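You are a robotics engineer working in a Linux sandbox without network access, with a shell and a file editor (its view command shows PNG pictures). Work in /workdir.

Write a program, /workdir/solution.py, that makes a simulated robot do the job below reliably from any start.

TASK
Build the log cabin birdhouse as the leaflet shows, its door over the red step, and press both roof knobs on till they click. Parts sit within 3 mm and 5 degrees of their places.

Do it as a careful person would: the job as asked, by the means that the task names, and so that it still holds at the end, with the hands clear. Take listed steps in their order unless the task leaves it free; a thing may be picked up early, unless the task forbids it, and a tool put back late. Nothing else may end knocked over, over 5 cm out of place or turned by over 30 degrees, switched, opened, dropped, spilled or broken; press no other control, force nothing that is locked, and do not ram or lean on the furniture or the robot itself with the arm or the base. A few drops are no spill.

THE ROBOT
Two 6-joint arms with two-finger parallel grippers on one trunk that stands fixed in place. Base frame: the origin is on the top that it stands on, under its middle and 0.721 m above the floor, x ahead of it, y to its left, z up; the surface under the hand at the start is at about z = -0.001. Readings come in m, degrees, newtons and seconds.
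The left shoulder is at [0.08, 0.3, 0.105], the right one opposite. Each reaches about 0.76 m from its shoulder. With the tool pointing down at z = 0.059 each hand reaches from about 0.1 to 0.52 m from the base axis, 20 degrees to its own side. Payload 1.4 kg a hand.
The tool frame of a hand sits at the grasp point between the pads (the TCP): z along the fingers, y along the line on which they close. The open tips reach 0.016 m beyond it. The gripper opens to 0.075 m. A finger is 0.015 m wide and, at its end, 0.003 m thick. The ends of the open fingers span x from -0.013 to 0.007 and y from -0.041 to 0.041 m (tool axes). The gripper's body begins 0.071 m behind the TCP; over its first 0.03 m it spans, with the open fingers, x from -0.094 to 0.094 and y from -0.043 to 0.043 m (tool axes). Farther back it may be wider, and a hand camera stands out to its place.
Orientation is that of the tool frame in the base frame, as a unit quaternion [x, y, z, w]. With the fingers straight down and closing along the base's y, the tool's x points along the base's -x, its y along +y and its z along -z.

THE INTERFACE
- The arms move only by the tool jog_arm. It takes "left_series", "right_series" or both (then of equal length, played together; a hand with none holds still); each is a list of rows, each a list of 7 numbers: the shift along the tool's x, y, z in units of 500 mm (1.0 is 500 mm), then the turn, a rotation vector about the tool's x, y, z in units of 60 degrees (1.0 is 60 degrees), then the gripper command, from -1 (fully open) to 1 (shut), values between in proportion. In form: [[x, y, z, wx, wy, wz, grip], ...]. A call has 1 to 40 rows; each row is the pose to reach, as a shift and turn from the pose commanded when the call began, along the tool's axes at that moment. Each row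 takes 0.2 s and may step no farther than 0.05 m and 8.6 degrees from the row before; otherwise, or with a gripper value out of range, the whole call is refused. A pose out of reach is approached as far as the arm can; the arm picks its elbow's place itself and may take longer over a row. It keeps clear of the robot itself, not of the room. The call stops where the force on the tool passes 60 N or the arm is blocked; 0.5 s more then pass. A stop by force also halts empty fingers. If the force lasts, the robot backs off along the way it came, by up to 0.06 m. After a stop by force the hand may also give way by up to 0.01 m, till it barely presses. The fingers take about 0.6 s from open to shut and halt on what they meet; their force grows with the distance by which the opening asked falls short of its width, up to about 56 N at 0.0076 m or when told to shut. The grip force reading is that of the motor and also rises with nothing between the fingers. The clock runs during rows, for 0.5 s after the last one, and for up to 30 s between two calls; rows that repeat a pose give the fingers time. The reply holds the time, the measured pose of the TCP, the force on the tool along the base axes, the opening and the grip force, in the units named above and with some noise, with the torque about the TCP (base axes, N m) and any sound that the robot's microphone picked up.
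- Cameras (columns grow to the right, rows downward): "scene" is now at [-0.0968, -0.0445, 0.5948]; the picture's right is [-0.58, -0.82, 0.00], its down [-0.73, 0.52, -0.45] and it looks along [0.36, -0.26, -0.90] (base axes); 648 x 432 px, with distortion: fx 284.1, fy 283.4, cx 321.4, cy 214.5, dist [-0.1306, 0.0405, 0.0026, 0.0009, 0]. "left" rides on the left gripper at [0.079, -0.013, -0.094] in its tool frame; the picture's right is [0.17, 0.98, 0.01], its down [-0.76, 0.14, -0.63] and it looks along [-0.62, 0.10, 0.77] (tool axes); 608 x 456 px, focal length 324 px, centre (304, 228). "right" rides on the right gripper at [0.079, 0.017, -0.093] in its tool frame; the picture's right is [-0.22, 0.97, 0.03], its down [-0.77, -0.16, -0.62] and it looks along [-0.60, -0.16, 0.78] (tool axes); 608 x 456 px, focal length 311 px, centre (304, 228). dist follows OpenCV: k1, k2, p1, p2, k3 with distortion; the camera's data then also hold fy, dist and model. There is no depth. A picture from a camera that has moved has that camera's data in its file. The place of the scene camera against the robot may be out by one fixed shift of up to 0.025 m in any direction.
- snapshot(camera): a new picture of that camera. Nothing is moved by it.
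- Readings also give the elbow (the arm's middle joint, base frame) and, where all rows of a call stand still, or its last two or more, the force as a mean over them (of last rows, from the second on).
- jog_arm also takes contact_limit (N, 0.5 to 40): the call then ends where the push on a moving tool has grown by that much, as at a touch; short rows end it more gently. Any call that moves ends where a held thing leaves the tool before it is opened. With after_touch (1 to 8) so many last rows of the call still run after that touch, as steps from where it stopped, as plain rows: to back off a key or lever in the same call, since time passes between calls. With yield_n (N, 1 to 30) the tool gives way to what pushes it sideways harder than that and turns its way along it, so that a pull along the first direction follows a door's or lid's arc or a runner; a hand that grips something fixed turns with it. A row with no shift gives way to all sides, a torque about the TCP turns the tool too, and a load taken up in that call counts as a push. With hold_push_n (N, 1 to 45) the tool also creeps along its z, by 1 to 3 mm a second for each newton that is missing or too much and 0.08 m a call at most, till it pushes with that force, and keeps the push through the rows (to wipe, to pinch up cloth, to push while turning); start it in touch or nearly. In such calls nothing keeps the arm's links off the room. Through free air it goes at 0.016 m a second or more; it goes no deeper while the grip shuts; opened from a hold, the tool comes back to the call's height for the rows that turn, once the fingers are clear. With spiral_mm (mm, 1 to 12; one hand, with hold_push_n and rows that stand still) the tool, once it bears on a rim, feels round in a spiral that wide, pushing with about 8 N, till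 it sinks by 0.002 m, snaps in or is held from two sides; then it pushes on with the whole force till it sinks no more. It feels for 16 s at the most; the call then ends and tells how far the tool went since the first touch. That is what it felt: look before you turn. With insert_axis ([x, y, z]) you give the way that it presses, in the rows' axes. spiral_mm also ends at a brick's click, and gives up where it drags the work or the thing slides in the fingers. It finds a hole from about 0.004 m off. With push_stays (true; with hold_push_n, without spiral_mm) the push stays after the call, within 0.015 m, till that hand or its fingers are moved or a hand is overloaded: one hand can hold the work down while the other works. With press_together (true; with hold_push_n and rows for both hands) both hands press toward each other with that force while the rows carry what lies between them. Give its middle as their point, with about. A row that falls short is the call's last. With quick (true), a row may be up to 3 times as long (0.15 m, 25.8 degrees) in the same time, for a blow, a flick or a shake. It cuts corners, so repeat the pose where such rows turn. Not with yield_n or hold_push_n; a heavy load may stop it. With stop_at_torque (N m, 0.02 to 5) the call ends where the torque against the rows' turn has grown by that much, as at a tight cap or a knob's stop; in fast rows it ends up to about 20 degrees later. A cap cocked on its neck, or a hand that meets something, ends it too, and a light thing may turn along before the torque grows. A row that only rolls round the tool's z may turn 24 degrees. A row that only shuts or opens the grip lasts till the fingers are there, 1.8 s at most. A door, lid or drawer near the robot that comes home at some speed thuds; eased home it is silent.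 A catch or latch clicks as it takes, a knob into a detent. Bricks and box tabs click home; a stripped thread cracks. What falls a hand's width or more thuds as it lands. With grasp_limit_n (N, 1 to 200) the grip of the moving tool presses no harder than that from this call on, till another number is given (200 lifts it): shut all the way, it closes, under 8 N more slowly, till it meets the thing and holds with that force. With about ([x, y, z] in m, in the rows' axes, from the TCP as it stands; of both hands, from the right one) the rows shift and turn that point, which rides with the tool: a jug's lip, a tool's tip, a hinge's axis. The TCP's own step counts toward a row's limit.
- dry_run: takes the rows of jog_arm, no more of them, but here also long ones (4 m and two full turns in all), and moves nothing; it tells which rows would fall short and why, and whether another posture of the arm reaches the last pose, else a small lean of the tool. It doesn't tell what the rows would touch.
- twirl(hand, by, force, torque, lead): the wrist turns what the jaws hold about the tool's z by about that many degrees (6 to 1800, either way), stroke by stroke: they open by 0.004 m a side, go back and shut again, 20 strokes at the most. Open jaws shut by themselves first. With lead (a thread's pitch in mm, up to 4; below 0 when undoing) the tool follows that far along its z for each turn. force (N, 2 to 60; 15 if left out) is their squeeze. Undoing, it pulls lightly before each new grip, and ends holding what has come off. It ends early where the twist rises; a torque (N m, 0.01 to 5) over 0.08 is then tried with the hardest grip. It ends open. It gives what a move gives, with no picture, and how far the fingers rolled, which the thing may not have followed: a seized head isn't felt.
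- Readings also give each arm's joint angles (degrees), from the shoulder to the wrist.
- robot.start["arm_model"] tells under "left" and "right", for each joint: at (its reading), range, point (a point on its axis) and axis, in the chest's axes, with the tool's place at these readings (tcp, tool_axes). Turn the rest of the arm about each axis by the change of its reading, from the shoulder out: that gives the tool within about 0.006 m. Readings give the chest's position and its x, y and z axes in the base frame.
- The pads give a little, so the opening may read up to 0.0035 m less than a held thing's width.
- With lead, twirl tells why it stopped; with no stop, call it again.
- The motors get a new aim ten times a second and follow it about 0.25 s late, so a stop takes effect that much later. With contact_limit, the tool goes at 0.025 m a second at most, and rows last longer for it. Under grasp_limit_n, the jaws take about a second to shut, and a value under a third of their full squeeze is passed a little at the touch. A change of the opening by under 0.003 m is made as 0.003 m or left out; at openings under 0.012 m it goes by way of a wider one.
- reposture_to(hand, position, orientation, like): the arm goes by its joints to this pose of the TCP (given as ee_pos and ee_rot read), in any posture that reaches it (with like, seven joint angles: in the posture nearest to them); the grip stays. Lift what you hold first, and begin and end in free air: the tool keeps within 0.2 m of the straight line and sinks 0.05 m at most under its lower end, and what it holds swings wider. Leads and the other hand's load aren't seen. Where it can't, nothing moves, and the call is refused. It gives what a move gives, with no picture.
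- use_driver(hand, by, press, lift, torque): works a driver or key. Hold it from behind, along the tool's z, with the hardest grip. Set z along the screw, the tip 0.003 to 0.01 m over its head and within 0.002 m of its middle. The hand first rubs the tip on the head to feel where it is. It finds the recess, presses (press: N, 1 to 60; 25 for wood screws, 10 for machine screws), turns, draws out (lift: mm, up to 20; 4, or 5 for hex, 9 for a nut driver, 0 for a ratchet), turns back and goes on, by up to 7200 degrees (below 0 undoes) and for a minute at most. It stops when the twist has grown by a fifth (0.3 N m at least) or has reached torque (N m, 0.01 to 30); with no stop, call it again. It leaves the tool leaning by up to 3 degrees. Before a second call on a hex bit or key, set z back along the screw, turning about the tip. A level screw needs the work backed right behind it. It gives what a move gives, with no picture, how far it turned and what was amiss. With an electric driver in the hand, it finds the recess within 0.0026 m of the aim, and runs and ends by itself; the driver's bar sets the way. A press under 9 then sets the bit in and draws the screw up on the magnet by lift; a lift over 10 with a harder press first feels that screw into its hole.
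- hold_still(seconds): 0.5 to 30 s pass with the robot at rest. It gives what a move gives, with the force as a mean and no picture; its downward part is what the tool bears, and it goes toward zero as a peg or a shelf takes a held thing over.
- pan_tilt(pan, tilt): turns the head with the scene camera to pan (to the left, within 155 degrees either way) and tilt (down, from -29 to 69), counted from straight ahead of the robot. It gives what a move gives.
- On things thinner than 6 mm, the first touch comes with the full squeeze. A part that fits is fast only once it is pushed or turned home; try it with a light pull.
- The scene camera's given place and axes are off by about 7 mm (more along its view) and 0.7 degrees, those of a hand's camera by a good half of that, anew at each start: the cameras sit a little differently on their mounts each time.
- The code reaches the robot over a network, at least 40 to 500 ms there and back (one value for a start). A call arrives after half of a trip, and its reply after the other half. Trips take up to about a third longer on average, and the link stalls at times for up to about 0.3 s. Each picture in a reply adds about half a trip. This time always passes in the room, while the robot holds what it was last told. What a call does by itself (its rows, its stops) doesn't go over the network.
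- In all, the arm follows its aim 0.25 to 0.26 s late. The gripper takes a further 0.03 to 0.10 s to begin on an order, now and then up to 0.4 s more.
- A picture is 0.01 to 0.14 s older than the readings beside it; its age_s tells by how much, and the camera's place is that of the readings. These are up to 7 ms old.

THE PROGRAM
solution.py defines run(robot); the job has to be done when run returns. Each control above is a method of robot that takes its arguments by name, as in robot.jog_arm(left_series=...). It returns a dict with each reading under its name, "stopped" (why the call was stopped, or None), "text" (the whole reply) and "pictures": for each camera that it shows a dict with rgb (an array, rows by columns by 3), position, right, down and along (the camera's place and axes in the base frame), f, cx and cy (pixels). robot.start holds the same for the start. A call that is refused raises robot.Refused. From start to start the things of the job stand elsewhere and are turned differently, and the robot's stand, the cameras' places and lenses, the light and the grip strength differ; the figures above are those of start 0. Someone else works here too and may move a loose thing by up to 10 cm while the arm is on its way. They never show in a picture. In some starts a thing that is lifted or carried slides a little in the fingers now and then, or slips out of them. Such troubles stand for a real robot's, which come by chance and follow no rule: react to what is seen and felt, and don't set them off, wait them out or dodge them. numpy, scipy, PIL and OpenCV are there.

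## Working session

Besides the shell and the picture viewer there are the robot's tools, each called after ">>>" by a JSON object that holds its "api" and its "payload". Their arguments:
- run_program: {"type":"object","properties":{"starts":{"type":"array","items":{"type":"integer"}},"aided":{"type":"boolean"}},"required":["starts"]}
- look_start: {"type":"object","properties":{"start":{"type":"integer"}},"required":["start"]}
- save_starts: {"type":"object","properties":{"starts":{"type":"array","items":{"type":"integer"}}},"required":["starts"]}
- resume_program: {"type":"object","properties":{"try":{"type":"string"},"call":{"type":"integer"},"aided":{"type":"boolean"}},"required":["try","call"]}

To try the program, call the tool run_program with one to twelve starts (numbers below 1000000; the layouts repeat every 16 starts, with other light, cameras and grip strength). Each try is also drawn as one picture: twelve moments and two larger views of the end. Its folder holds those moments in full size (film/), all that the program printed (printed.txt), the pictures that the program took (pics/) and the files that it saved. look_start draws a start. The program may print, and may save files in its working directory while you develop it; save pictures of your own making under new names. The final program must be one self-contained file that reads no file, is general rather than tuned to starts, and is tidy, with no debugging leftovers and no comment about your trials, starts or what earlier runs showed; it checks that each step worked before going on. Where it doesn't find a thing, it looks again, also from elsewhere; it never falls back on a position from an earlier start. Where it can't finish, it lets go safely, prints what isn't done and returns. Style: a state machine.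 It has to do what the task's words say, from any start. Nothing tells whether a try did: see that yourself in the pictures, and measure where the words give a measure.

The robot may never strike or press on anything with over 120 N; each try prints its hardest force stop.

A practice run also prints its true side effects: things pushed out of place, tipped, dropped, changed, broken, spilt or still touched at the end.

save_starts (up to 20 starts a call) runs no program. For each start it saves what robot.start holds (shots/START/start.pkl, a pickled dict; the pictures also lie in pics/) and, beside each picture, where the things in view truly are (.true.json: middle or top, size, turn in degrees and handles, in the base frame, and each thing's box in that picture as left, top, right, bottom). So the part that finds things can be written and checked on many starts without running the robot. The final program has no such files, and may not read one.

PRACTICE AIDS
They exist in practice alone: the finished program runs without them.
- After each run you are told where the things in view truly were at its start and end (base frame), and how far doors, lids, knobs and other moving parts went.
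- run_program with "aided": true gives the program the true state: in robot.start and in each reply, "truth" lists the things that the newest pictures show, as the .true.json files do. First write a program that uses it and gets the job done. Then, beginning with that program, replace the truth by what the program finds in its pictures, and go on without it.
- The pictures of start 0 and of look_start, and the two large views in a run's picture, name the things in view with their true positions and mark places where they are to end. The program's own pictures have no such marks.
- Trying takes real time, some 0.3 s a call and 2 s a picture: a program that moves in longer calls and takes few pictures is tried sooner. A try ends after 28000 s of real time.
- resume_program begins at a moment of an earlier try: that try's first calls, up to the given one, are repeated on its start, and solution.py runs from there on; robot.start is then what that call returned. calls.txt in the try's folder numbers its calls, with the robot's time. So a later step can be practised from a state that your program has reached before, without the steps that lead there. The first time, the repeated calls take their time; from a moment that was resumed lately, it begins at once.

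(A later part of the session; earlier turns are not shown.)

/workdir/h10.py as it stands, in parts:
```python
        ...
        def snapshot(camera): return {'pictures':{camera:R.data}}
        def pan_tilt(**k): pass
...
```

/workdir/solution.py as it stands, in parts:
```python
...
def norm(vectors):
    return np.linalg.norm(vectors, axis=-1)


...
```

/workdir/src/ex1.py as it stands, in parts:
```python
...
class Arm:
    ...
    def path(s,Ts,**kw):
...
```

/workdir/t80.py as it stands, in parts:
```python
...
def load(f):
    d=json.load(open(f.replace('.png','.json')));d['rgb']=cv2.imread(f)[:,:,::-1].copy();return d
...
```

>>> {"api": "run_program", "payload": {"starts": [175,176,177,178,179,180,181,182,183,184,185,186]}}

```text
start 175: the program ran to its end; ended at 821 s after 624 calls; force stops 0; side effects: none; picture: runs/045_start175/film.png
truly, at the start (base frame, m): birdhouse floor middle [0.272, -0.334, 0.004], turned 74.0 degrees; long log middle [0.214, -0.766, 0.007], turned -14.0 degrees; long log middle [0.229, -0.723, 0.007], turned 163.0 degrees; short log middle [0.361, -0.154, 0.007], turned -11.0 degrees; short log middle [0.363, -0.116, 0.007], turned -14.0 degrees; long log middle [0.233, -0.665, 0.007], turned -6.0 degrees; long log middle [0.257, -0.616, 0.007], turned 178.0 degrees; short log middle [0.368, -0.077, 0.007], turned -11.0 degrees; short log middle [0.391, -0.017, 0.007], turned -13.0 degrees; long log middle [0.254, -0.573, 0.007], turned -2.0 degrees; long log middle [0.263, -0.511, 0.007], turned -13.0 degrees; short log middle [0.397, 0.026, 0.007], turned -14.0 degrees; short log middle [0.409, 0.074, 0.007], turned 169.0 degrees; door gable middle [0.254, -0.05, 0.045], turned -99.0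 degrees; plain gable middle [0.178, -0.048, 0.045], turned -101.0 degrees; birdhouse roof middle [-0.001, -0.535, 0.034], turned 150.0 degrees
truly, at the end (base frame, m): birdhouse floor middle [0.271, -0.334, 0.004], turned 74.0 degrees; long log middle [0.213, -0.317, 0.057], turned 74.0 degrees; long log middle [0.213, -0.317, 0.017], turned -106.0 degrees; short log middle [0.24, -0.386, 0.027], turned -16.0 degrees; short log middle [0.273, -0.274, 0.027], turned -16.0 degrees; long log middle [0.213, -0.317, 0.037], turned -106.0 degrees; short log middle [0.24, -0.386, 0.047], turned -16.0 degrees; short log middle [0.272, -0.274, 0.047], turned -16.0 degrees; short log middle [0.239, -0.385, 0.067], turned -17.0 degrees; short log middle [0.272, -0.273, 0.067], turned -16.0 degrees; plain gable middle [0.213, -0.316, 0.115], turned -107.0 degrees; birdhouse roof middle [0.255, -0.329, 0.112], turned -107.0 degrees; roof knob middle [0.299, -0.342, 0.162], turned 99.0 degrees; roof knob middle [0.213, -0.316, 0.162], turned -77.0 degrees; roof tray middle [0.162, -0.62, -0.002], turned 77.0 degrees
The birdhouse is built and both knobs have clicked.

start 176: the program ran to its end; ended at 1157 s after 730 calls; force stops 0; side effects: none; picture: runs/045_start176/film.png
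truly, at the start (base frame, m): birdhouse floor middle [0.267, -0.264, 0.012], turned 87.0 degrees; long log middle [0.204, -0.695, 0.014], turned 171.0 degrees; long log middle [0.213, -0.651, 0.014], turned -2.0 degrees; short log middle [0.364, -0.127, 0.014], turned -9.0 degrees; short log middle [0.377, -0.072, 0.014], turned -2.0 degrees; long log middle [0.222, -0.61, 0.014], turned -6.0 degrees; long log middle [0.216, -0.547, 0.014], turned -9.0 degrees; short log middle [0.377, -0.031, 0.014], turned -7.0 degrees; short log middle [0.381, 0.031, 0.014], turned -9.0 degrees; long log middle [0.235, -0.505, 0.014], turned 176.0 degrees; long log middle [0.217, -0.459, 0.014], turned -11.0 degrees; short log middle [0.399, 0.067, 0.014], turned 167.0 degrees; short log middle [0.396, 0.114, 0.014], turned -7.0 degrees; door gable middle [0.261, -0.028, 0.053], turned -98.0 degrees; plain gable middle [0.185, -0.024, 0.053], turned -102.0 degrees; birdhouse roof middle [0.036, -0.574, 0.044], turned -99.0 degrees
truly, at the end (base frame, m): birdhouse floor middle [0.267, -0.264, 0.012], turned 87.0 degrees; long log middle [0.296, -0.265, 0.064], turned -94.0 degrees; long log middle [0.206, -0.26, 0.064], turned 86.0 degrees; short log middle [0.247, -0.32, 0.034], turned -4.0 degrees; short log middle [0.255, -0.205, 0.034], turned -4.0 degrees; long log middle [0.206, -0.259, 0.044], turned 86.0 degrees; long log middle [0.295, -0.265, 0.044], turned 86.0 degrees; short log middle [0.247, -0.32, 0.054], turned -4.0 degrees; short log middle [0.254, -0.204, 0.054], turned -4.0 degrees; long log middle [0.206, -0.26, 0.025], turned -94.0 degrees; long log middle [0.296, -0.266, 0.025], turned 86.0 degrees; short log middle [0.247, -0.32, 0.074], turned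 -4.0 degrees; short log middle [0.255, -0.205, 0.074], turned 176.0 degrees; plain gable middle [0.206, -0.259, 0.122], turned -94.0 degrees; birdhouse roof middle [0.251, -0.262, 0.12], turned -94.0 degrees; roof knob middle [0.296, -0.265, 0.169], turned -128.0 degrees
The birdhouse is built and both knobs have clicked.

start 177: the program ran to its end; ended at 1022 s after 717 calls; force stops 0; side effects: none; picture: runs/045_start177/film.png
truly, at the start (base frame, m): birdhouse floor middle [0.19, -0.484, 0.004], turned 130.0 degrees; long log middle [-0.084, -0.809, 0.006], turned -44.0 degrees; long log middle [-0.061, -0.776, 0.006], turned -46.0 degrees; short log middle [0.327, -0.346, 0.006], turned -35.0 degrees; short log middle [0.361, -0.309, 0.006], turned -47.0 degrees; long log middle [-0.037, -0.736, 0.006], turned -39.0 degrees; long log middle [-0.014, -0.678, 0.006], turned -32.0 degrees; short log middle [0.385, -0.244, 0.006], turned -48.0 degrees; short log middle [0.425, -0.225, 0.006], turned -43.0 degrees; long log middle [0.027, -0.659, 0.006], turned 146.0 degrees; long log middle [0.054, -0.613, 0.006], turned -32.0 degrees; short log middle [0.448, -0.19, 0.006], turned -48.0 degrees; short log middle [0.484, -0.141, 0.006], turned -38.0 degrees; door gable middle [0.262, -0.192, 0.045], turned -148.0 degrees; plain gable middle [0.215, -0.157, 0.045], turned -134.0 degrees; birdhouse roof middle [-0.2, -0.599, 0.036], turned 157.0 degrees
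truly, at the end (base frame, m): birdhouse floor middle [0.19, -0.484, 0.004], turned 130.0 degrees; long log middle [0.143, -0.523, 0.056], turned 130.0 degrees; long log middle [0.143, -0.523, 0.036], turned -50.0 degrees; short log middle [0.14, -0.45, 0.026], turned -140.0 degrees; long log middle [0.143, -0.524, 0.017], turned 130.0 degrees; birdhouse roof middle [0.178, -0.495, 0.111], turned 130.0 degrees; roof knob middle [0.211, -0.466, 0.161], turned 16.0 degrees; roof knob middle [0.142, -0.524, 0.161], turned -164.0 degrees; roof tray middle [-0.091, -0.663, -0.003], turned 53.0 degrees; gable tray middle [0.347, -0.189, -0.003], turned 49.0 degrees
check_hold: the short log has slid down in the fingers
The birdhouse is built and both knobs have clicked.

start 178: the program ran to its end; ended at 935 s after 699 calls; force stops 0; side effects: none; picture: runs/045_start178/film.png
truly, at the start (base frame, m): birdhouse floor middle [0.359, -0.253, 0.01], turned 97.0 degrees; long log middle [0.328, -0.7, 0.013], turned -173.0 degrees; long log middle [0.312, -0.652, 0.013], turned -2.0 degrees; short log middle [0.396, -0.081, 0.013], turned -14.0 degrees; short log middle [0.397, -0.04, 0.013], turned -9.0 degrees; long log middle [0.315, -0.605, 0.013], turned 5.0 degrees; long log middle [0.33, -0.554, 0.013], turned -1.0 degrees; short log middle [0.41, 0.005, 0.013], turned -14.0 degrees; short log middle [0.393, 0.054, 0.013], turned -8.0 degrees; long log middle [0.312, -0.508, 0.013], turned 176.0 degrees; long log middle [0.323, -0.452, 0.013], turned -10.0 degrees; short log middle [0.414, 0.105, 0.013], turned 5.0 degrees; short log middle [0.425, 0.143, 0.013], turned 1.0 degrees; door gable middle [0.267, -0.013, 0.051], turned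 -93.0 degrees; plain gable middle [0.204, -0.003, 0.051], turned -86.0 degrees; birdhouse roof middle [0.057, -0.623, 0.039], turned 172.0 degrees
truly, at the end (base frame, m): birdhouse floor middle [0.359, -0.253, 0.01], turned 97.0 degrees; long log middle [0.299, -0.26, 0.062], turned 96.0 degrees; long log middle [0.3, -0.26, 0.043], turned 96.0 degrees; short log middle [0.351, -0.313, 0.033], turned 7.0 degrees; short log middle [0.338, -0.197, 0.033], turned 7.0 degrees; short log middle [0.35, -0.313, 0.053], turned 7.0 degrees; short log middle [0.338, -0.198, 0.053], turned 7.0 degrees; long log middle [0.299, -0.26, 0.023], turned -83.0 degrees; long log middle [0.389, -0.25, 0.023], turned 97.0 degrees; short log middle [0.35, -0.313, 0.072], turned 7.0 degrees; short log middle [0.337, -0.198, 0.072], turned 6.0 degrees; plain gable middle [0.299, -0.26, 0.12], turned -83.0 degrees; birdhouse roof middle [0.343, -0.256, 0.118], turned -84.0 degrees; roof knob middle [0.299, -0.26, 0.167], turned -117.0 degrees; roof knob middle [0.388, -0.25, 0.167], turned 153.0 degrees; roof tray middle [0.238, -0.576, 0.003], turned 89.0 degrees
The birdhouse is built and both knobs have clicked.

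start 179: the program ran to its end; ended at 873 s after 705 calls; force stops 0; side effects: none; picture: runs/045_start179/film.png
truly, at the start (base frame, m): birdhouse floor middle [0.334, -0.283, 0.012], turned 83.0 degrees; long log middle [0.355, -0.756, 0.015], turned -8.0 degrees; long log middle [0.359, -0.704, 0.015], turned -3.0 degrees; short log middle [0.433, -0.134, 0.015], turned -7.0 degrees; short log middle [0.437, -0.072, 0.015], turned -3.0 degrees; long log middle [0.373, -0.638, 0.015], turned -13.0 degrees; long log middle [0.373, -0.602, 0.015], turned 168.0 degrees; short log middle [0.448, -0.021, 0.015], turned 3.0 degrees; short log middle [0.444, 0.021, 0.015], turned -1.0 degrees; long log middle [0.386, -0.551, 0.015], turned -13.0 degrees; long log middle [0.375, -0.511, 0.015], turned -11.0 degrees; short log middle [0.428, 0.07, 0.015], turned 8.0 degrees; short log middle [0.426, 0.133, 0.015], turned -1.0 degrees; door gable middle [0.322, -0.062, 0.053], turned -107.0 degrees; plain gable middle [0.242, -0.059, 0.053], turned -89.0 degrees; birdhouse roof middle [0.173, -0.679, 0.042], turned 81.0 degrees
truly, at the end (base frame, m): birdhouse floor middle [0.334, -0.283, 0.012], turned 83.0 degrees; long log middle [0.273, -0.275, 0.065], turned 82.0 degrees; short log middle [0.312, -0.339, 0.035], turned -8.0 degrees; short log middle [0.327, -0.224, 0.035], turned -8.0 degrees; long log middle [0.274, -0.275, 0.045], turned 83.0 degrees; short log middle [0.311, -0.338, 0.055], turned -8.0 degrees; short log middle [0.326, -0.223, 0.055], turned -8.0 degrees; long log middle [0.274, -0.275, 0.025], turned 82.0 degrees; short log middle [0.311, -0.338, 0.075], turned -7.0 degrees; short log middle [0.326, -0.223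, 0.075], turned -7.0 degrees; plain gable middle [0.274, -0.276, 0.122], turned -98.0 degrees; birdhouse roof middle [0.317, -0.281, 0.12], turned 83.0 degrees; roof knob middle [0.274, -0.276, 0.17], turned -74.0 degrees; roof knob middle [0.363, -0.286, 0.17], turned 160.0 degrees; roof tray middle [0.287, -0.609, 0.006], turned 79.0 degrees; birdhouse leaflet middle [-0.14, -0.302, 0.132], turned 85.0 degrees
The birdhouse is built and both knobs have clicked.

start 180: the program ran to its end; ended at 902 s after 702 calls; force stops 0; side effects: none; picture: runs/045_start180/film.png
truly, at the start (base frame, m): birdhouse floor middle [0.25, -0.458, 0.009], turned -29.0 degrees; long log middle [0.059, -0.859, 0.012], turned -28.0 degrees; long log middle [0.096, -0.808, 0.012], turned -29.0 degrees; short log middle [0.382, -0.352, 0.012], turned -37.0 degrees; short log middle [0.419, -0.318, 0.012], turned -31.0 degrees; long log middle [0.12, -0.765, 0.012], turned -28.0 degrees; long log middle [0.126, -0.717, 0.012], turned -19.0 degrees; short log middle [0.429, -0.26, 0.012], turned -46.0 degrees; short log middle [0.471, -0.224, 0.012], turned -30.0 degrees; long log middle [0.146, -0.664, 0.012], turned -23.0 degrees; long log middle [0.192, -0.628, 0.012], turned -26.0 degrees; short log middle [0.509, -0.195, 0.012], turned -27.0 degrees; short log middle [0.524, -0.14, 0.012], turned -34.0 degrees; door gable middle [0.324, -0.208, 0.05], turned -140.0 degrees; plain gable middle [0.262, -0.174, 0.05], turned 48.0 degrees; birdhouse roof middle [-0.114, -0.617, 0.038], turned -19.0 degrees
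truly, at the end (base frame, m): birdhouse floor middle [0.25, -0.458, 0.009], turned -29.0 degrees; long log middle [0.28, -0.404, 0.061], turned 151.0 degrees; short log middle [0.208, -0.415, 0.032], turned -118.0 degrees; short log middle [0.309, -0.471, 0.032], turned -118.0 degrees; long log middle [0.28, -0.404, 0.042], turned -29.0 degrees; short log middle [0.309, -0.471, 0.052], turned -118.0 degrees; short log middle [0.208, -0.415, 0.052], turned -118.0 degrees; long log middle [0.28, -0.403, 0.022], turned -29.0 degrees; short log middle [0.208, -0.416, 0.071], turned -119.0 degrees; short log middle [0.309, -0.472, 0.071], turned -119.0 degrees; birdhouse roof middle [0.258, -0.443, 0.117], turned -29.0 degrees; roof knob middle [0.237, -0.483, 0.167], turned -40.0 degrees; roof knob middle [0.28, -0.405, 0.167], turned 112.0 degrees; roof tray middle [0.05, -0.701, 0.002], turned 60.0 degrees; gable tray middle [0.389, -0.205, 0.002], turned 54.0 degrees
The birdhouse is built and both knobs have clicked.

start 181: the program ran to its end; ended at 1132 s after 748 calls; force stops 0; side effects: none; picture: runs/045_start181/film.png
truly, at the start (base frame, m): birdhouse floor middle [0.357, -0.211, 0.009], turned 89.0 degrees; long log middle [0.448, -0.628, 0.012], turned 11.0 degrees; long log middle [0.442, -0.565, 0.012], turned 7.0 degrees; short log middle [0.408, -0.021, 0.012], turned 6.0 degrees; short log middle [0.397, 0.027, 0.012], turned -3.0 degrees; long log middle [0.428, -0.523, 0.012], turned 12.0 degrees; long log middle [0.419, -0.475, 0.012], turned 19.0 degrees; short log middle [0.394, 0.069, 0.012], turned -3.0 degrees; short log middle [0.396, 0.125, 0.012], turned 6.0 degrees; long log middle [0.395, -0.434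, 0.012], turned 20.0 degrees; long log middle [0.388, -0.382, 0.012], turned -166.0 degrees; short log middle [0.402, 0.175, 0.012], turned 7.0 degrees; short log middle [0.406, 0.224, 0.012], turned -177.0 degrees; door gable middle [0.292, 0.062, 0.05], turned -97.0 degrees; plain gable middle [0.223, 0.049, 0.05], turned -99.0 degrees; birdhouse roof middle [0.256, -0.612, 0.039], turned 99.0 degrees
truly, at the end (base frame, m): birdhouse floor middle [0.357, -0.211, 0.009], turned 89.0 degrees; long log middle [0.296, -0.21, 0.062], turned 89.0 degrees; long log middle [0.386, -0.211, 0.042], turned 89.0 degrees; short log middle [0.34, -0.268, 0.032], turned -1.0 degrees; short log middle [0.34, -0.269, 0.052], turned -1.0 degrees; long log middle [0.296, -0.21, 0.042], turned 89.0 degrees; long log middle [0.386, -0.212, 0.062], turned 89.0 degrees; short log middle [0.342, -0.152, 0.032], turned -1.0 degrees; short log middle [0.341, -0.153, 0.052], turned -1.0 degrees; long log middle [0.296, -0.21, 0.022], turned 89.0 degrees; long log middle [0.386, -0.211, 0.022], turned -91.0 degrees; short log middle [0.342, -0.152, 0.072], turned -1.0 degrees; short log middle [0.339, -0.269, 0.072], turned 178.0 degrees; door gable middle [0.386, -0.211, 0.12], turned -91.0 degrees; plain gable middle [0.296, -0.209, 0.12], turned -91.0 degrees; birdhouse roof middle [0.341, -0.21, 0.117], turned 89.0 degrees
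The birdhouse is built and both knobs have clicked.

start 182: the program ran to its end; ended at 1069 s after 799 calls; force stops 0; side effects: none; picture: runs/045_start182/film.png
truly, at the start (base frame, m): birdhouse floor middle [0.272, -0.216, 0.011], turned 105.0 degrees; long log middle [0.384, -0.647, 0.014], turned -8.0 degrees; long log middle [0.395, -0.595, 0.014], turned -2.0 degrees; short log middle [0.358, -0.046, 0.014], turned 6.0 degrees; short log middle [0.355, 0.006, 0.014], turned 179.0 degrees; long log middle [0.384, -0.555, 0.014], turned -3.0 degrees; long log middle [0.396, -0.519, 0.014], turned -5.0 degrees; short log middle [0.372, 0.062, 0.014], turned 12.0 degrees; short log middle [0.355, 0.12, 0.014], turned 2.0 degrees; long log middle [0.405, -0.471, 0.014], turned 1.0 degrees; long log middle [0.378, -0.427, 0.014], turned 3.0 degrees; short log middle [0.354, 0.158, 0.014], turned 5.0 degrees; short log middle [0.334, 0.196, 0.014], turned 0.0 degrees; door gable middle [0.176, 0.009, 0.052], turned -92.0 degrees; plain gable middle [0.25, 0.026, 0.052], turned -86.0 degrees; birdhouse roof middle [0.151, -0.547, 0.04], turned 12.0 degrees
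truly, at the end (base frame, m): birdhouse floor middle [0.272, -0.216, 0.011], turned 105.0 degrees; long log middle [0.214, -0.232, 0.063], turned 105.0 degrees; short log middle [0.272, -0.276, 0.034], turned 15.0 degrees; short log middle [0.242, -0.164, 0.034], turned -165.0 degrees; long log middle [0.214, -0.232, 0.044], turned 105.0 degrees; short log middle [0.273, -0.276, 0.054], turned 15.0 degrees; short log middle [0.243, -0.164, 0.054], turned 15.0 degrees; long log middle [0.213, -0.232, 0.024], turned 105.0 degrees; long log middle [0.3, -0.208, 0.024], turned 105.0 degrees; short log middle [0.243, -0.164, 0.073], turned 15.0 degrees; short log middle [0.272, -0.276, 0.073], turned 15.0 degrees; plain gable middle [0.214, -0.232, 0.121], turned -76.0 degrees; birdhouse roof middle [0.257, -0.22, 0.119], turned 104.0 degrees; roof knob middle [0.214, -0.232, 0.168], turned 1.0 degrees; roof knob middle [0.301, -0.209, 0.168], turned -88.0 degrees; roof tray middle [0.305, -0.531, 0.004], turned 88.0 degrees
check_hold: the gable has slid down in the fingers
seat: the gable doesn't go in
The birdhouse is built and both knobs have clicked.

start 183: the program ran to its end; ended at 793 s after 682 calls; force stops 0; side effects: none; picture: runs/045_start183/film.png
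truly, at the start (base frame, m): birdhouse floor middle [0.268, -0.261, 0.007], turned 174.0 degrees; long log middle [0.314, -0.706, 0.01], turned -179.0 degrees; long log middle [0.313, -0.657, 0.01], turned 2.0 degrees; short log middle [0.408, -0.088, 0.01], turned -3.0 degrees; short log middle [0.41, -0.039, 0.01], turned -2.0 degrees; long log middle [0.311, -0.608, 0.01], turned 3.0 degrees; long log middle [0.295, -0.55, 0.01], turned 14.0 degrees; short log middle [0.423, 0.016, 0.01], turned 18.0 degrees; short log middle [0.403, 0.062, 0.01], turned -176.0 degrees; long log middle [0.3, -0.496, 0.01], turned 2.0 degrees; long log middle [0.307, -0.462, 0.01], turned 3.0 degrees; short log middle [0.412, 0.104, 0.01], turned -2.0 degrees; short log middle [0.423, 0.153, 0.01], turned 1.0 degrees; door gable middle [0.27, 0.004, 0.048], turned -85.0 degrees; plain gable middle [0.209, -0.008, 0.048], turned -92.0 degrees; birdhouse roof middle [0.065, -0.56, 0.036], turned 159.0 degrees
truly, at the end (base frame, m): birdhouse floor middle [0.268, -0.261, 0.007], turned 174.0 degrees; long log middle [0.262, -0.322, 0.039], turned -6.0 degrees; short log middle [0.325, -0.283, 0.03], turned 84.0 degrees; short log middle [0.209, -0.271, 0.03], turned 84.0 degrees; long log middle [0.272, -0.232, 0.039], turned -6.0 degrees; long log middle [0.273, -0.231, 0.059], turned -6.0 degrees; short log middle [0.325, -0.283, 0.049], turned 83.0 degrees; short log middle [0.21, -0.27, 0.049], turned -97.0 degrees; long log middle [0.262, -0.322, 0.02], turned -6.0 degrees; long log middle [0.271, -0.232, 0.02], turned -6.0 degrees; short log middle [0.325, -0.282, 0.069], turned 83.0 degrees; short log middle [0.209, -0.27, 0.069], turned 83.0 degrees; birdhouse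 roof middle [0.267, -0.277, 0.115], turned -6.0 degrees; roof knob middle [0.273, -0.232, 0.164], turned -115.0 degrees; roof knob middle [0.262, -0.321, 0.164], turned 153.0 degrees; roof tray middle [0.219, -0.587, 0.0], turned 92.0 degrees
seat: the gable doesn't go in
The birdhouse is built and both knobs have clicked.

start 184: the program ran to its end; ended at 860 s after 660 calls; force stops 0; side effects: none; picture: runs/045_start184/film.png
truly, at the start (base frame, m): birdhouse floor middle [0.259, -0.23, 0.007], turned 97.0 degrees; long log middle [0.423, -0.656, 0.009], turned -156.0 degrees; long log middle [0.404, -0.616, 0.009], turned 24.0 degrees; short log middle [0.332, -0.032, 0.009], turned 0.0 degrees; short log middle [0.3, 0.004, 0.009], turned 180.0 degrees; long log middle [0.39, -0.57, 0.009], turned 14.0 degrees; long log middle [0.38, -0.527, 0.009], turned 12.0 degrees; short log middle [0.323, 0.059, 0.009], turned 1.0 degrees; short log middle [0.313, 0.098, 0.009], turned 7.0 degrees; long log middle [0.369, -0.469, 0.009], turned -166.0 degrees; long log middle [0.347, -0.426, 0.009], turned 6.0 degrees; short log middle [0.291, 0.147, 0.009], turned 5.0 degrees; short log middle [0.284, 0.185, 0.009], turned 4.0 degrees; door gable middle [0.123, -0.003, 0.048], turned -82.0 degrees; plain gable middle [0.2, -0.004, 0.048], turned -79.0 degrees; birdhouse roof middle [0.119, -0.613, 0.036], turned 151.0 degrees
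truly, at the end (base frame, m): birdhouse floor middle [0.259, -0.23, 0.007], turned 97.0 degrees; long log middle [0.198, -0.237, 0.059], turned 97.0 degrees; short log middle [0.25, -0.289, 0.029], turned 7.0 degrees; short log middle [0.236, -0.174, 0.069], turned -173.0 degrees; long log middle [0.199, -0.237, 0.039], turned 97.0 degrees; short log middle [0.237, -0.174, 0.029], turned 7.0 degrees; short log middle [0.237, -0.174, 0.049], turned 7.0 degrees; long log middle [0.198, -0.237, 0.02], turned -83.0 degrees; long log middle [0.288, -0.226, 0.02], turned 97.0 degrees; short log middle [0.25, -0.29, 0.049], turned -173.0 degrees; short log middle [0.249, -0.289, 0.069], turned -173.0 degrees; plain gable middle [0.199, -0.237, 0.117], turned -83.0 degrees; birdhouse roof middle [0.243, -0.231, 0.115], turned -83.0 degrees; roof knob middle [0.288, -0.226, 0.164], turned -11.0 degrees; roof knob middle [0.199, -0.237, 0.164], turned 169.0 degrees; roof tray middle [0.301, -0.565, 0.0], turned 106.0 degrees
Not done: setting knob 1 true

start 185: the program ran to its end; ended at 960 s after 677 calls; force stops 0; side effects: none; picture: runs/045_start185/film.png
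truly, at the start (base frame, m): birdhouse floor middle [0.282, -0.273, 0.011], turned -91.0 degrees; long log middle [0.278, -0.715, 0.014], turned 2.0 degrees; long log middle [0.288, -0.653, 0.014], turned -14.0 degrees; short log middle [0.378, -0.117, 0.014], turned -3.0 degrees; short log middle [0.37, -0.074, 0.014], turned 3.0 degrees; long log middle [0.295, -0.614, 0.014], turned -10.0 degrees; long log middle [0.301, -0.575, 0.014], turned -5.0 degrees; short log middle [0.39, -0.028, 0.014], turned -3.0 degrees; short log middle [0.367, 0.03, 0.014], turned -14.0 degrees; long log middle [0.304, -0.526, 0.014], turned -4.0 degrees; long log middle [0.286, -0.466, 0.014], turned -6.0 degrees; short log middle [0.377, 0.073, 0.014], turned -11.0 degrees; short log middle [0.379, 0.132, 0.014], turned -10.0 degrees; door gable middle [0.181, -0.028, 0.052], turned -87.0 degrees; plain gable middle [0.259, -0.048, 0.052], turned 99.0 degrees; birdhouse roof middle [0.072, -0.59, 0.04], turned -19.0 degrees
truly, at the end (base frame, m): birdhouse floor middle [0.281, -0.273, 0.011], turned -92.0 degrees; long log middle [0.253, -0.272, 0.063], turned 89.0 degrees; short log middle [0.299, -0.216, 0.034], turned -2.0 degrees; short log middle [0.3, -0.215, 0.073], turned -2.0 degrees; long log middle [0.253, -0.272, 0.044], turned 88.0 degrees; short log middle [0.296, -0.332, 0.034], turned -2.0 degrees; short log middle [0.3, -0.215, 0.053], turned -2.0 degrees; long log middle [0.342, -0.275, 0.024], turned 88.0 degrees; long log middle [0.252, -0.273, 0.024], turned 88.0 degrees; short log middle [0.297, -0.331, 0.053], turned 178.0 degrees; short log middle [0.297, -0.331, 0.073], turned 178.0 degrees; door gable middle [0.253, -0.272, 0.121], turned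 -91.0 degrees; birdhouse roof middle [0.298, -0.274, 0.119], turned 88.0 degrees; roof knob middle [0.253, -0.272, 0.168], turned -85.0 degrees; roof knob middle [0.343, -0.275, 0.168], turned -176.0 degrees; roof tray middle [0.207, -0.592, 0.004], turned 86.0 degrees
The birdhouse is built and both knobs have clicked.

start 186: the program ran to its end; ended at 1028 s after 688 calls; force stops 0; side effects: none; picture: runs/045_start186/film.png
truly, at the start (base frame, m): birdhouse floor middle [0.257, -0.248, 0.011], turned -13.0 degrees; long log middle [0.311, -0.688, 0.014], turned -175.0 degrees; long log middle [0.314, -0.63, 0.014], turned 8.0 degrees; short log middle [0.376, -0.071, 0.014], turned -4.0 degrees; short log middle [0.374, -0.024, 0.014], turned 6.0 degrees; long log middle [0.319, -0.589, 0.014], turned 5.0 degrees; long log middle [0.299, -0.541, 0.014], turned -5.0 degrees; short log middle [0.38, 0.025, 0.014], turned -169.0 degrees; short log middle [0.378, 0.083, 0.014], turned -2.0 degrees; long log middle [0.296, -0.501, 0.014], turned -3.0 degrees; long log middle [0.314, -0.452, 0.014], turned -172.0 degrees; short log middle [0.367, 0.123, 0.014], turned 2.0 degrees; short log middle [0.355, 0.177, 0.014], turned 1.0 degrees; door gable middle [0.158, 0.021, 0.052], turned 90.0 degrees; plain gable middle [0.227, 0.018, 0.052], turned 78.0 degrees; birdhouse roof middle [0.073, -0.571, 0.041], turned 28.0 degrees
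truly, at the end (base frame, m): birdhouse floor middle [0.257, -0.249, 0.011], turned -13.0 degrees; short log middle [0.203, -0.22, 0.054], turned 77.0 degrees; short log middle [0.316, -0.245, 0.034], turned 77.0 degrees; long log middle [0.27, -0.189, 0.044], turned -13.0 degrees; long log middle [0.25, -0.277, 0.044], turned -13.0 degrees; short log middle [0.317, -0.246, 0.054], turned 78.0 degrees; long log middle [0.25, -0.277, 0.024], turned -13.0 degrees; long log middle [0.27, -0.189, 0.024], turned 167.0 degrees; short log middle [0.203, -0.221, 0.074], turned -102.0 degrees; short log middle [0.316, -0.246, 0.074], turned -102.0 degrees; birdhouse roof middle [0.259, -0.232, 0.119], turned -12.0 degrees; roof knob middle [0.25, -0.277, 0.169], turned 61.0 degrees; roof knob middle [0.269, -0.189, 0.169], turned 42.0 degrees; roof tray middle [0.225, -0.573, 0.005], turned 94.0 degrees
The birdhouse is built and both knobs have clicked.
```

```bash
cd /workdir && cmp solution.py final_c.py && echo "solution = final_c"; tail -14 runs/045_start184/calls.txt | tr '\n' ';'; ls runs/045_start184/pics | grep png | sort -n | tail -5 | tr '\n' ' '; for s in $(seq 175 186); do echo -n "$s:$(tail -1 runs/045_start$s/calls.txt | cut -d' ' -f1) "; done; python - <<'E'
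import glob,os,cv2,numpy as np
fs=sorted(glob.glob('/workdir/runs/045_start184/pics/*.png'),key=lambda f:int(os.path.basename(f).split('_')[0]))[-3:]
cv2.imwrite('/workdir/s184.png',cv2.resize(np.hstack([cv2.imread(f) for f in fs]),None,fx=0.8,fy=0.8,interpolation=cv2.INTER_AREA))
E
sed -n '/^def leaflet_steps/,$p' m/d_plan.py; sed -n '/^def knob_shape/,/^def /p' m/b_shapes.py
```

```text
solution = final_c
647 835.7 s jog_arm;648 835.9 s snapshot;649 838.2 s jog_arm;650 839.0 s jog_arm;651 840.4 s jog_arm;652 842.1 s jog_arm;653 844.1 s jog_arm;654 846.7 s jog_arm;655 848.4 s jog_arm;656 848.8 s dry_run;657 852.6 s jog_arm;658 852.7 s snapshot;659 853.9 s dry_run;660 859.7 s jog_arm;683_right.png 689_right.png 695_right.png 699_right.png 710_right.png 175:624 176:730 177:717 178:699 179:705 180:702 181:748 182:799 183:682 184:660 185:677 186:688 def leaflet_steps():
    """The slots in the leaflet's order; the step lies toward -y."""
    slots, below = [], [None, None]
    for course in range(3):
        z = 25.5 + 20 * course
        longs = [Slot(f"long log {2 * course + i + 1}", LONG_LOG, 0, y, z, 0, below) for i, y in enumerate((-45, 45))]
        below = [Slot(f"short log {2 * course + i + 1}", SHORT_LOG, x, 0, z + 10, 90, longs) for i, x in enumerate((-58, 58))]
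        slots += longs + below
    gables = [Slot("door gable", GABLE, 0, -45, 75.5, 0, below, door=True), Slot("plain gable", GABLE, 0, 45, 75.5, 0, below)]
    roof = Slot("roof", ROOF, 0, 0, 160.5, 90, gables)
    knobs = [Slot(f"knob {i + 1}", KNOB, 0, y, 160.5, 0, [gables[i]]) for i, y in enumerate((-45, 45))]
    return slots + gables + [roof] + knobs
def knob_shape(radius=8.95, waist=11.9, top=20):
    """Origin in the middle of the underside, where the hole is."""
    shape = Shape()
    shape.rod(circle(radius), Z, 0, waist, 1.5)
    shape.dome(radius, waist, top)
    shape.edge(closed(placed(circle(radius), Z, 0)), 1.6)
    shape.edge(closed(placed(circle(np.sqrt(radius ** 2 - (top - waist) ** 2)), Z, top)), 2)
    return shape


FINGER_SECTIONS = [(15.8, -5.2, 5.1, 2.5), (9.6, -12, 7.1, 2.5), (-13.4, -28.4, 7, 6.5), (-43.4, -47.8, 10.3, 15.7)]


def finger_shape(sections=FINGER_SECTIONS):
```

View /workdir/s184.png

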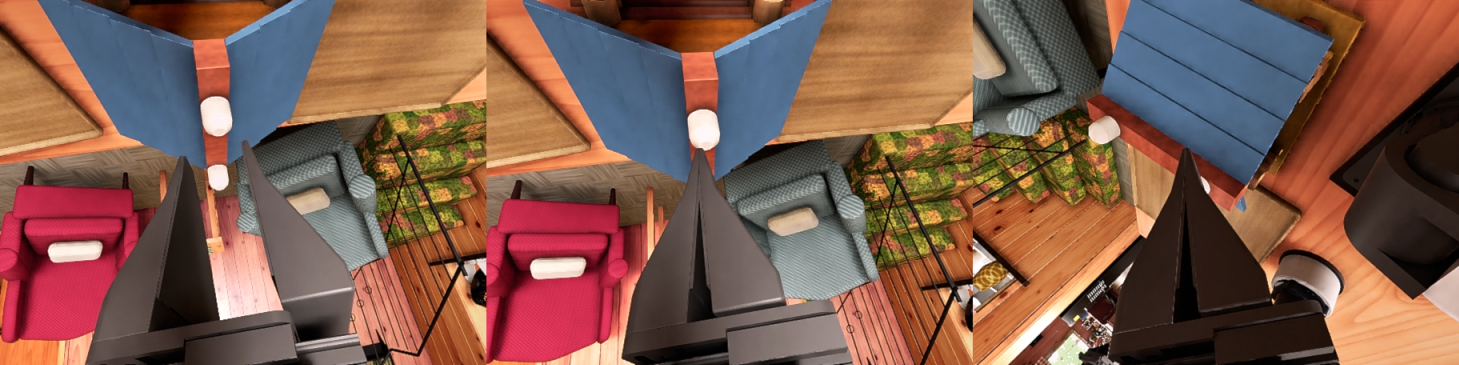

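```bash
cd /workdir && cat > probe2.py <<'E'
import numpy as np
def run(robot):
    seen = {}
    def take(r):
        tr = r.get("truth") or []
        for t in (tr["things"] if isinstance(tr, dict) else tr):
            seen[(t["name"], tuple(np.round(np.array(t["centre"]) * 1000).astype(int)))] = t
    take(robot.start)
    for c in ("right", "left", "scene"):
        take(robot.snapshot(camera=c))
    for pan, tilt in ((-35, 45), (-75, 60), (0, 30)):
        take(robot.pan_tilt(pan=pan, tilt=tilt)); take(robot.snapshot(camera="scene"))
    f = next(t for t in seen.values() if "floor" in t["name"])
    a = np.radians(f["yaw"]); R = np.array([[np.cos(a), np.sin(a), 0], [-np.sin(a), np.cos(a), 0], [0, 0, 1]])
    S = {"long log": [(0, y, 25.5 + 20 * k) for k in range(3) for y in (-45, 45)],
         "short log": [(x, 0, 35.5 + 20 * k) for k in range(3) for x in (-58, 58)],
         "door gable": [(0, -45, 123.5)], "plain gable": [(0, 45, 123.5)], "birdhouse roof": [(0, 0, 121)],
         "roof knob": [(0, -45, 170.5), (0, 45, 170.5)]}
    out = {}
    for t in seen.values():
        if t["name"] in S:
            p = R @ (np.array(t["centre"]) - [*f["centre"][:2], f["foot_top_z"][0]]) * 1000 - [0, 16, 0]
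            n = min(S[t["name"]], key=lambda s: np.linalg.norm(p - s))
            out[(t["name"], n)] = (round(float(np.linalg.norm(p - n)), 1), t.get("tilt"))
    print(len(out), "parts; worst mm", max(v[0] for v in out.values()), "worst tilt", max(v[1] for v in out.values()))
    print({k[0] + str(k[1][1]): v for k, v in out.items() if "log" not in k[0]})
E
cp probe2.py solution.py
```

```text
(no output)
```

>>> {"api": "resume_program", "payload": {"try": "045_start184", "call": 658, "aided": true}}

```text
start 184: the program ran to its end; ended at 859 s after 9 calls; force stops 0; side effects: none; picture: runs/046_start184/film.png
truly, at the start (base frame, m): birdhouse floor middle [0.259, -0.23, 0.007], turned 97.0 degrees; long log middle [0.423, -0.656, 0.009], turned -156.0 degrees; long log middle [0.404, -0.616, 0.009], turned 24.0 degrees; short log middle [0.332, -0.032, 0.009], turned 0.0 degrees; short log middle [0.3, 0.004, 0.009], turned 180.0 degrees; long log middle [0.39, -0.57, 0.009], turned 14.0 degrees; long log middle [0.38, -0.527, 0.009], turned 12.0 degrees; short log middle [0.323, 0.059, 0.009], turned 1.0 degrees; short log middle [0.313, 0.098, 0.009], turned 7.0 degrees; long log middle [0.369, -0.469, 0.009], turned -166.0 degrees; long log middle [0.347, -0.426, 0.009], turned 6.0 degrees; short log middle [0.291, 0.147, 0.009], turned 5.0 degrees; short log middle [0.284, 0.185, 0.009], turned 4.0 degrees; door gable middle [0.123, -0.003, 0.048], turned -82.0 degrees; plain gable middle [0.2, -0.004, 0.048], turned -79.0 degrees; birdhouse roof middle [0.119, -0.613, 0.036], turned 151.0 degrees
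truly, at the end (base frame, m): birdhouse floor middle [0.259, -0.23, 0.007], turned 97.0 degrees; long log middle [0.198, -0.237, 0.059], turned 97.0 degrees; short log middle [0.25, -0.289, 0.029], turned 7.0 degrees; short log middle [0.236, -0.174, 0.069], turned -173.0 degrees; long log middle [0.199, -0.237, 0.039], turned 97.0 degrees; short log middle [0.237, -0.174, 0.029], turned 7.0 degrees; short log middle [0.237, -0.174, 0.049], turned 7.0 degrees; long log middle [0.198, -0.237, 0.02], turned -83.0 degrees; long log middle [0.288, -0.226, 0.02], turned 97.0 degrees; short log middle [0.25, -0.29, 0.049], turned -173.0 degrees; short log middle [0.249, -0.289, 0.069], turned -173.0 degrees; plain gable middle [0.199, -0.237, 0.117], turned -83.0 degrees; birdhouse roof middle [0.243, -0.231, 0.115], turned -83.0 degrees; roof knob middle [0.288, -0.226, 0.164], turned -11.0 degrees; roof knob middle [0.199, -0.237, 0.164], turned 169.0 degrees; roof tray middle [0.301, -0.565, 0.0], turned 106.0 degrees
17 parts; worst mm 1.4 worst tilt 0
{'door gable-45': (0.7, 0), 'plain gable45': (0.9, 0), 'birdhouse roof0': (1.0, 0), 'roof knob-45': (0.7, 0), 'roof knob45': (0.9, 0)}
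```

```bash
cd /workdir && cp final_c.py solution.py; grep -h "ERRORS" runs/03[46]_*/dbg.txt runs/043_*/dbg.txt | cut -c1-60 | sed 's/   ERRORS//' | tr '\n' ' '; echo; for f in runs/043_*/dbg.txt runs/036_*/dbg.txt; do echo -n "$(echo $f | cut -d/ -f2 | cut -c10-):$(sed -n '/^== inspect/,/^== finish/p' $f | grep -c 'fit .* floor')/$(sed -n '/^== inspect/,/^== finish/p' $f | grep -c 'fit .* knob') "; done
```

```text
 [1.1 1.1 1.  0.1 0.2 0.4]  [0.3 0.6 0.4 0.1 0.4 0.2]  [1.1 0.3 1.  0.1 0.2 0.3]  [0.4 0.8 0.7 0.1 0.2 0.2]  [1.4 0.9 1.1 0.2 0.2 0.3]  [0.6 0.7 0.8 0.2 0.2 0.1]  [1.4 1.3 0.4 0.1 0.3 0.2]  [1.  1.  1.1 0.1 0.2 0. ]  [0.9 0.8 0.3 0.2 0.3 0.2]  [0.2 1.  1.3 0.2 0.1 0.1]  [1.3 0.5 0.5 0.1 0.3 0.4]  [0.7 0.9 1.5 0.2 0.5 0.2]  [0.9 1.  0.6 0.1 0.  0.1]  [1.4 1.6 0.5 0.1 0.3 0.5]  [0.6 0.9 0.7 0.1 0.2 0.2]  [0.7 1.  0.7 0.1 0.3 0.1]  [0.3 0.8 0.9 0.2 0.4 0.7]  [0.9 0.5 0.8 0.2 0.3 0.3]  [1.2 0.5 0.7 0.1 0.1 0. ]  [1.1 1.6 0.7 0.2 0.  0.3]  [0.6 0.2 0.8 0.2 0.4 0.5]  [0.8 0.6 0.4 0.1 0.2 0.1]  [1.1 1.  0.4 0.2 0.2 0.1]  [0.8 0.5 0.5 0.1 0.5 0.4]  [1.  0.7 1.  0.3 0.1 0.2]  [0.7 0.9 0.6 0.  0.2 0.1]  [0.8 1.4 1.5 0.4 0.2 0. ]  [0.6 0.3 0.5 0.2 0.2 0.2]  [0.4 0.9 1.1 0.  0.  0.1]  [0.4 0.6 0.6 0.1 0.1 0.1] 
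159:6/4 161:6/5 163:6/5 166:6/3 169:6/5 173:6/6 174:6/4 76:6/4 92:6/5 153:6/6 154:6/6 155:6/5 156:6/5 157:6/6 158:6/4 159:6/5 160:6/6 161:6/4 162:6/6 
```

```bash
cd /workdir && python - <<'E'
import glob,re
for r in ('034','036','043','044'):
    out=[];n=0
    for f in sorted(glob.glob(f'runs/{r}_*/dbg.txt')):
        on=False;seen=[]
        for l in open(f):
            if l.startswith('=='):
                if on:
                    n+=1
                    if len(seen)>1: out.append((f[14:-8],seen))
                on=l.startswith('== seat') and 'gable' in l;seen=[]
            elif on and l.startswith('   SEEN'): seen.append(' '.join(l[8:].split()))
    print(r,n,'gable seats; repeated:',out)
E
python - <<'E'
import glob,os,json
for s in (182,183):
    fs=sorted(glob.glob(f'/workdir/runs/045_start{s}/pics/*right.json'),key=lambda f:int(os.path.basename(f).split('_')[0]))
    print(s,' '.join('%s:%d'%(os.path.basename(f).split('_')[0],json.load(open(f))['position'][2]*1000) for f in fs[-48:-14]))
E
```

```text
034 23 gable seats; repeated: [('131', ['[0.2 2.3 4.2 0.2 2.1 3.7]', '[-0.1 -0.4 0.6 -0.1 -0.5 0.3]']), ('131', ['[-0.2 1.3 3.8 -0.2 0.8 2.5]', '[ 0.4 -0.6 0.6 0.4 -0.5 -0.6]'])]
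036 20 gable seats; repeated: [('153', ['[0.6 1.4 3.7 0.6 1.1 3.7]', '[-0. -0.2 -0.3 -0. 0. -0.2]']), ('155', ['[0.2 1.9 4.7 0.2 2.1 4.7]', '[ 0.8 -0.2 0.3 0.8 -0.6 0.7]']), ('161', ['[-1.6 -0.2 5.7 -1.6 -0.3 6.2]', '[ 1.2 -0.7 0. 1.1 -0. 0. ]'])]
043 18 gable seats; repeated: [('92', ['[-1.3 -0.3 4.4 -1.3 -1.1 4.4]', '[0. 1.2 0.2 0. 0.7 0.4]'])]
044 2 gable seats; repeated: []
182 594:174 597:254 601:225 607:214 613:297 617:231 626:170 630:188 641:250 645:256 649:227 657:170 661:251 664:224 672:216 675:224 678:216 681:224 685:216 690:251 693:224 699:214 700:212 701:212 709:295 713:196 721:183 724:287 727:275 735:233 743:277 747:133 755:118 758:290
183 429:135 434:122 440:157 481:154 491:138 494:198 497:173 501:161 508:203 512:227 521:170 524:258 527:223 531:213 534:224 539:215 543:226 546:218 551:254 554:228 564:216 572:281 577:228 585:172 588:254 591:226 596:214 605:275 609:223 617:206 621:297 624:282 634:247 641:288
```

```bash
cd /workdir && python - <<'E'
import cv2,numpy as np
rows=[]
for s,ns in ((182,(672,678,685,699,701)),(183,(531,539,546,564,572))):
    ims=[]
    for n in ns:
        im=cv2.imread(f'runs/045_start{s}/pics/{n}_right.png')[0:300,160:460].copy()
        cv2.putText(im,f'{s}/{n}',(3,290),0,0.5,(0,255,255),1);ims.append(im)
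    rows.append(np.hstack(ims))
cv2.imwrite('s182.png',np.vstack(rows))
E
```

```text
(no output)
```

View /workdir/s182.png

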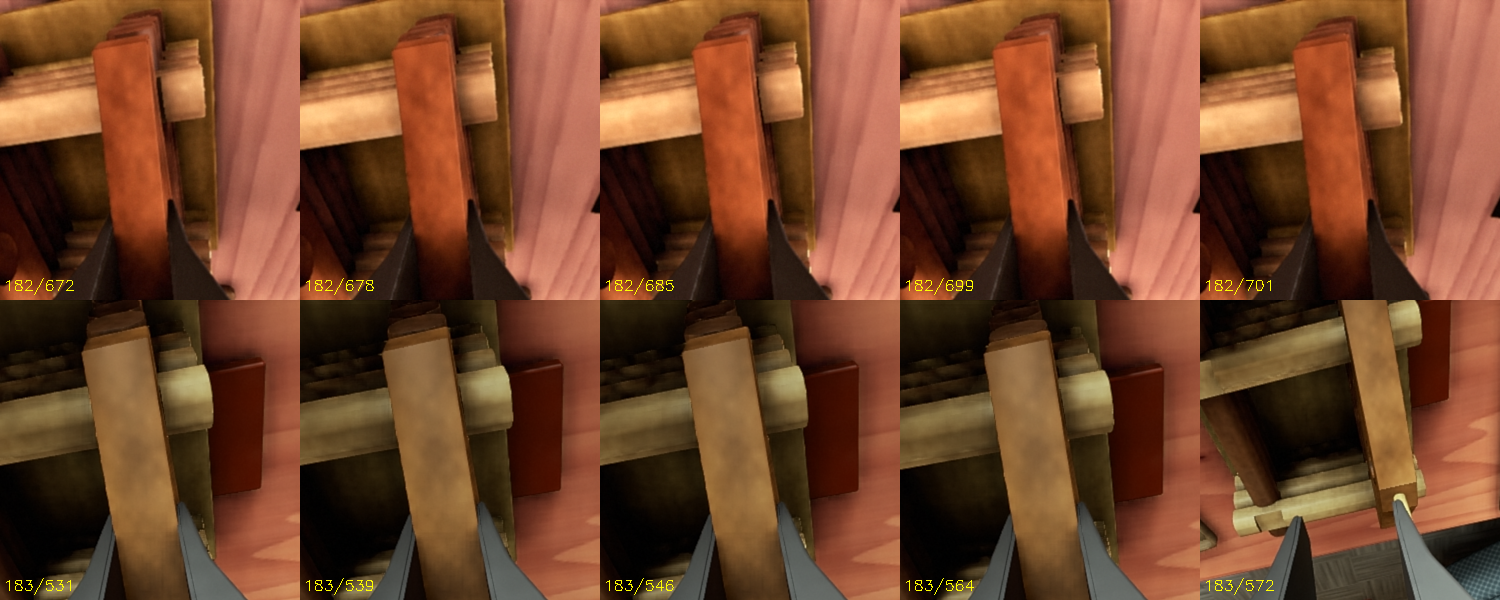

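```bash
cd /workdir && for d in runs/0[23]*_start*; do s=${d##*start}; if [ $((s%16)) = 8 ] && [ -f $d/dbg.txt ]; then echo $d; sed -n '/^== inspect/,/^== finish/p' $d/dbg.txt | grep "==\|fit\|surprise\|ERRORS" | cut -c1-100; fi; done | tail -42; sed -n '/def measure_house/,/^    def /p' m/g_bench.py
```

```text
     fit 197 floor@242,-238 n=93 sc=0.81 m=0.60 [-0.3  1.3 -0.2  0.1 -0.   0.2] sd [1.  1.  0.7 0.2 
     fit 197 roof@243,-238 n=270 sc=0.83 m=0.75 [-0.6 -0.4 -1.4  0.2  0.   0.1] sd [0.7 0.7 0.7 0.2 
     fit 197 knob@288,-233 n=66 sc=0.85 m=0.81 [ 0.2 -0.1  0.1 -0.   0.   0. ] sd [0.6 0.9 0.6 0.8 0
     fit 197 knob@198,-242 n=39 sc=0.85 m=0.72 [ 0.4 -0.3 -0.   0.1  0.  -0. ] sd [0.4 0.5 0.5 0.9 0
   ERRORS [0.9 1.4 1.5 0.1 0.1 0.2]
== finish  t=1288 call 948
runs/034_start136
== inspect  t=962 call 684
     fit 125 floor@241,-237 n=527 sc=0.76 m=0.61 [-0.4  0.1 -1.   0.  -0.  -0.1] sd [1.2 1.2 0.7 0.2
     fit 125 floor@241,-237 n=0 sc=0.00 m=0.00 [0. 0. 0. 0. 0. 0.] sd [0.9 0.9 0.7 0.2 0.2 0.4]
     fit 125 roof@242,-237 n=215 sc=0.85 m=0.78 [-0.3  0.6 -1.  -0.2  0.1 -0.1] sd [2.2 2.1 0.7 0.3 
     fit 125 knob@198,-241 n=42 sc=0.85 m=0.79 [ 0.2  0.3 -0.3 -0.1 -0.  -0. ] sd [1.1 1.2 0.6 0.9 0
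     fit 126 floor@242,-237 n=696 sc=0.81 m=0.69 [-0.5  1.1 -2.   0.4  0.4  0.2] sd [1.3 1.3 0.8 0.3
     fit 126 floor@241,-237 n=96 sc=0.77 m=0.59 [ 0.6  0.5  0.3  0.  -0.2 -0.8] sd [1.  1.  0.7 0.2 
     fit 126 roof@242,-237 n=249 sc=0.83 m=0.76 [-0.3 -0.4 -1.6  0.2 -0.4  0.3] sd [0.8 0.8 0.6 0.2 
     fit 126 knob@287,-232 n=67 sc=0.85 m=0.86 [ 0.6  0.1 -0.1 -0.1 -0.   0.1] sd [1.3 1.3 0.7 0.9 0
     fit 126 knob@197,-241 n=17 sc=0.87 m=0.67 [-0.  -0.3 -0.   0.  -0.   0. ] sd [0.5 0.7 0.6 0.9 0
     fit 127 floor@242,-237 n=728 sc=0.79 m=0.70 [-0.1  1.1 -1.6  0.4  0.2  0.1] sd [1.4 1.3 0.8 0.3
     fit 127 floor@242,-237 n=95 sc=0.81 m=0.56 [-0.6  1.3 -0.2  0.2  0.1  0.9] sd [1.  1.  0.7 0.2 
     fit 127 roof@242,-237 n=269 sc=0.84 m=0.78 [-0.9 -0.4 -1.4 -0.  -0.1 -0.3] sd [0.7 0.7 0.7 0.2 
     fit 127 knob@287,-232 n=67 sc=0.84 m=0.81 [ 0.2 -0.1  0.1 -0.1 -0.   0. ] sd [0.6 0.9 0.6 0.8 0
     fit 127 knob@197,-241 n=43 sc=0.84 m=0.70 [ 0.4 -0.2  0.2  0.3  0.1  0. ] sd [0.4 0.5 0.5 0.9 0
   ERRORS [0.4 0.8 0.7 0.1 0.2 0.2]
== finish  t=973 call 693
runs/034_start152
== inspect  t=953 call 631
     fit 112 floor@240,-235 n=796 sc=0.77 m=0.62 [-0.5 -0.5 -1.1 -0.1 -0.  -0.1] sd [1.1 1.1 0.7 0.2
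     fit 112 floor@240,-235 n=27 sc=0.77 m=0.54 [-0.1  0.4 -0.   0.  -0.1  0. ] sd [0.9 0.9 0.6 0.2 
     fit 112 roof@240,-235 n=242 sc=0.83 m=0.67 [-0.2  0.6 -1.  -0.1  0.2 -0.1] sd [2.1 2.  0.6 0.3 
     fit 112 knob@196,-241 n=47 sc=0.86 m=0.73 [-0.1  0.9  0.3 -0.1  0.   0. ] sd [1.  1.1 0.6 0.9 0
     fit 113 floor@240,-235 n=901 sc=0.75 m=0.62 [-0.  -0.  -1.4  0.2  0.1  0.1] sd [1.  1.  0.6 0.2
     fit 113 floor@240,-235 n=82 sc=0.76 m=0.61 [-0.6  0.5 -0.3 -0.1  0.1 -0. ] sd [0.8 0.8 0.6 0.2 
     fit 113 roof@240,-236 n=291 sc=0.81 m=0.73 [-0.8 -0.7 -1.  -0.  -0.   0.1] sd [0.7 0.5 0.5 0.2 
     fit 113 knob@285,-230 n=67 sc=0.82 m=0.77 [-0.1  0.5 -0.1 -0.1 -0.   0. ] sd [1.3 1.3 0.7 0.9 0
     fit 113 knob@195,-241 n=42 sc=0.86 m=0.77 [-0.2  0.2  0.2 -0.  -0.   0. ] sd [0.3 0.8 0.5 0.9 0
     fit 114 floor@240,-235 n=778 sc=0.74 m=0.57 [-0.2  1.2 -2.   0.6  0.2 -0.3] sd [1.3 1.3 0.7 0.3
     fit 114 floor@240,-235 n=112 sc=0.80 m=0.49 [-0.3 -1.   0.1 -0.1 -0.  -0.1] sd [1.  1.  0.7 0.2
     fit 114 roof@240,-236 n=284 sc=0.77 m=0.54 [ 0.2 -0.  -2.4  0.2 -0.1 -0. ] sd [0.7 0.7 0.6 0.2 
     fit 114 knob@285,-230 n=67 sc=0.80 m=0.74 [ 0.6 -0.4  0.1  0.1  0.   0. ] sd [0.4 1.1 0.6 0.9 0
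     fit 114 knob@195,-241 n=70 sc=0.76 m=0.72 [ 0.7 -0.6  0.8  0.3 -0.  -0. ] sd [0.3 0.6 0.5 0.9 0
   ERRORS [1.3 0.5 0.5 0.1 0.3 0.4]
== finish  t=963 call 640
    def measure_house(self, view):
        whole = [self.house] + self.mounted
        if len(whole) == 1:
            return view.measure(self.house)
        fit = view.measure(self.house, joined(whole), view.screens(whole), spread(1.5, 1))
        if fit:
            view.measure(self.house, floor=spread(0.3, 0.25))
        return fit

    def confirm(self, view, part):
```

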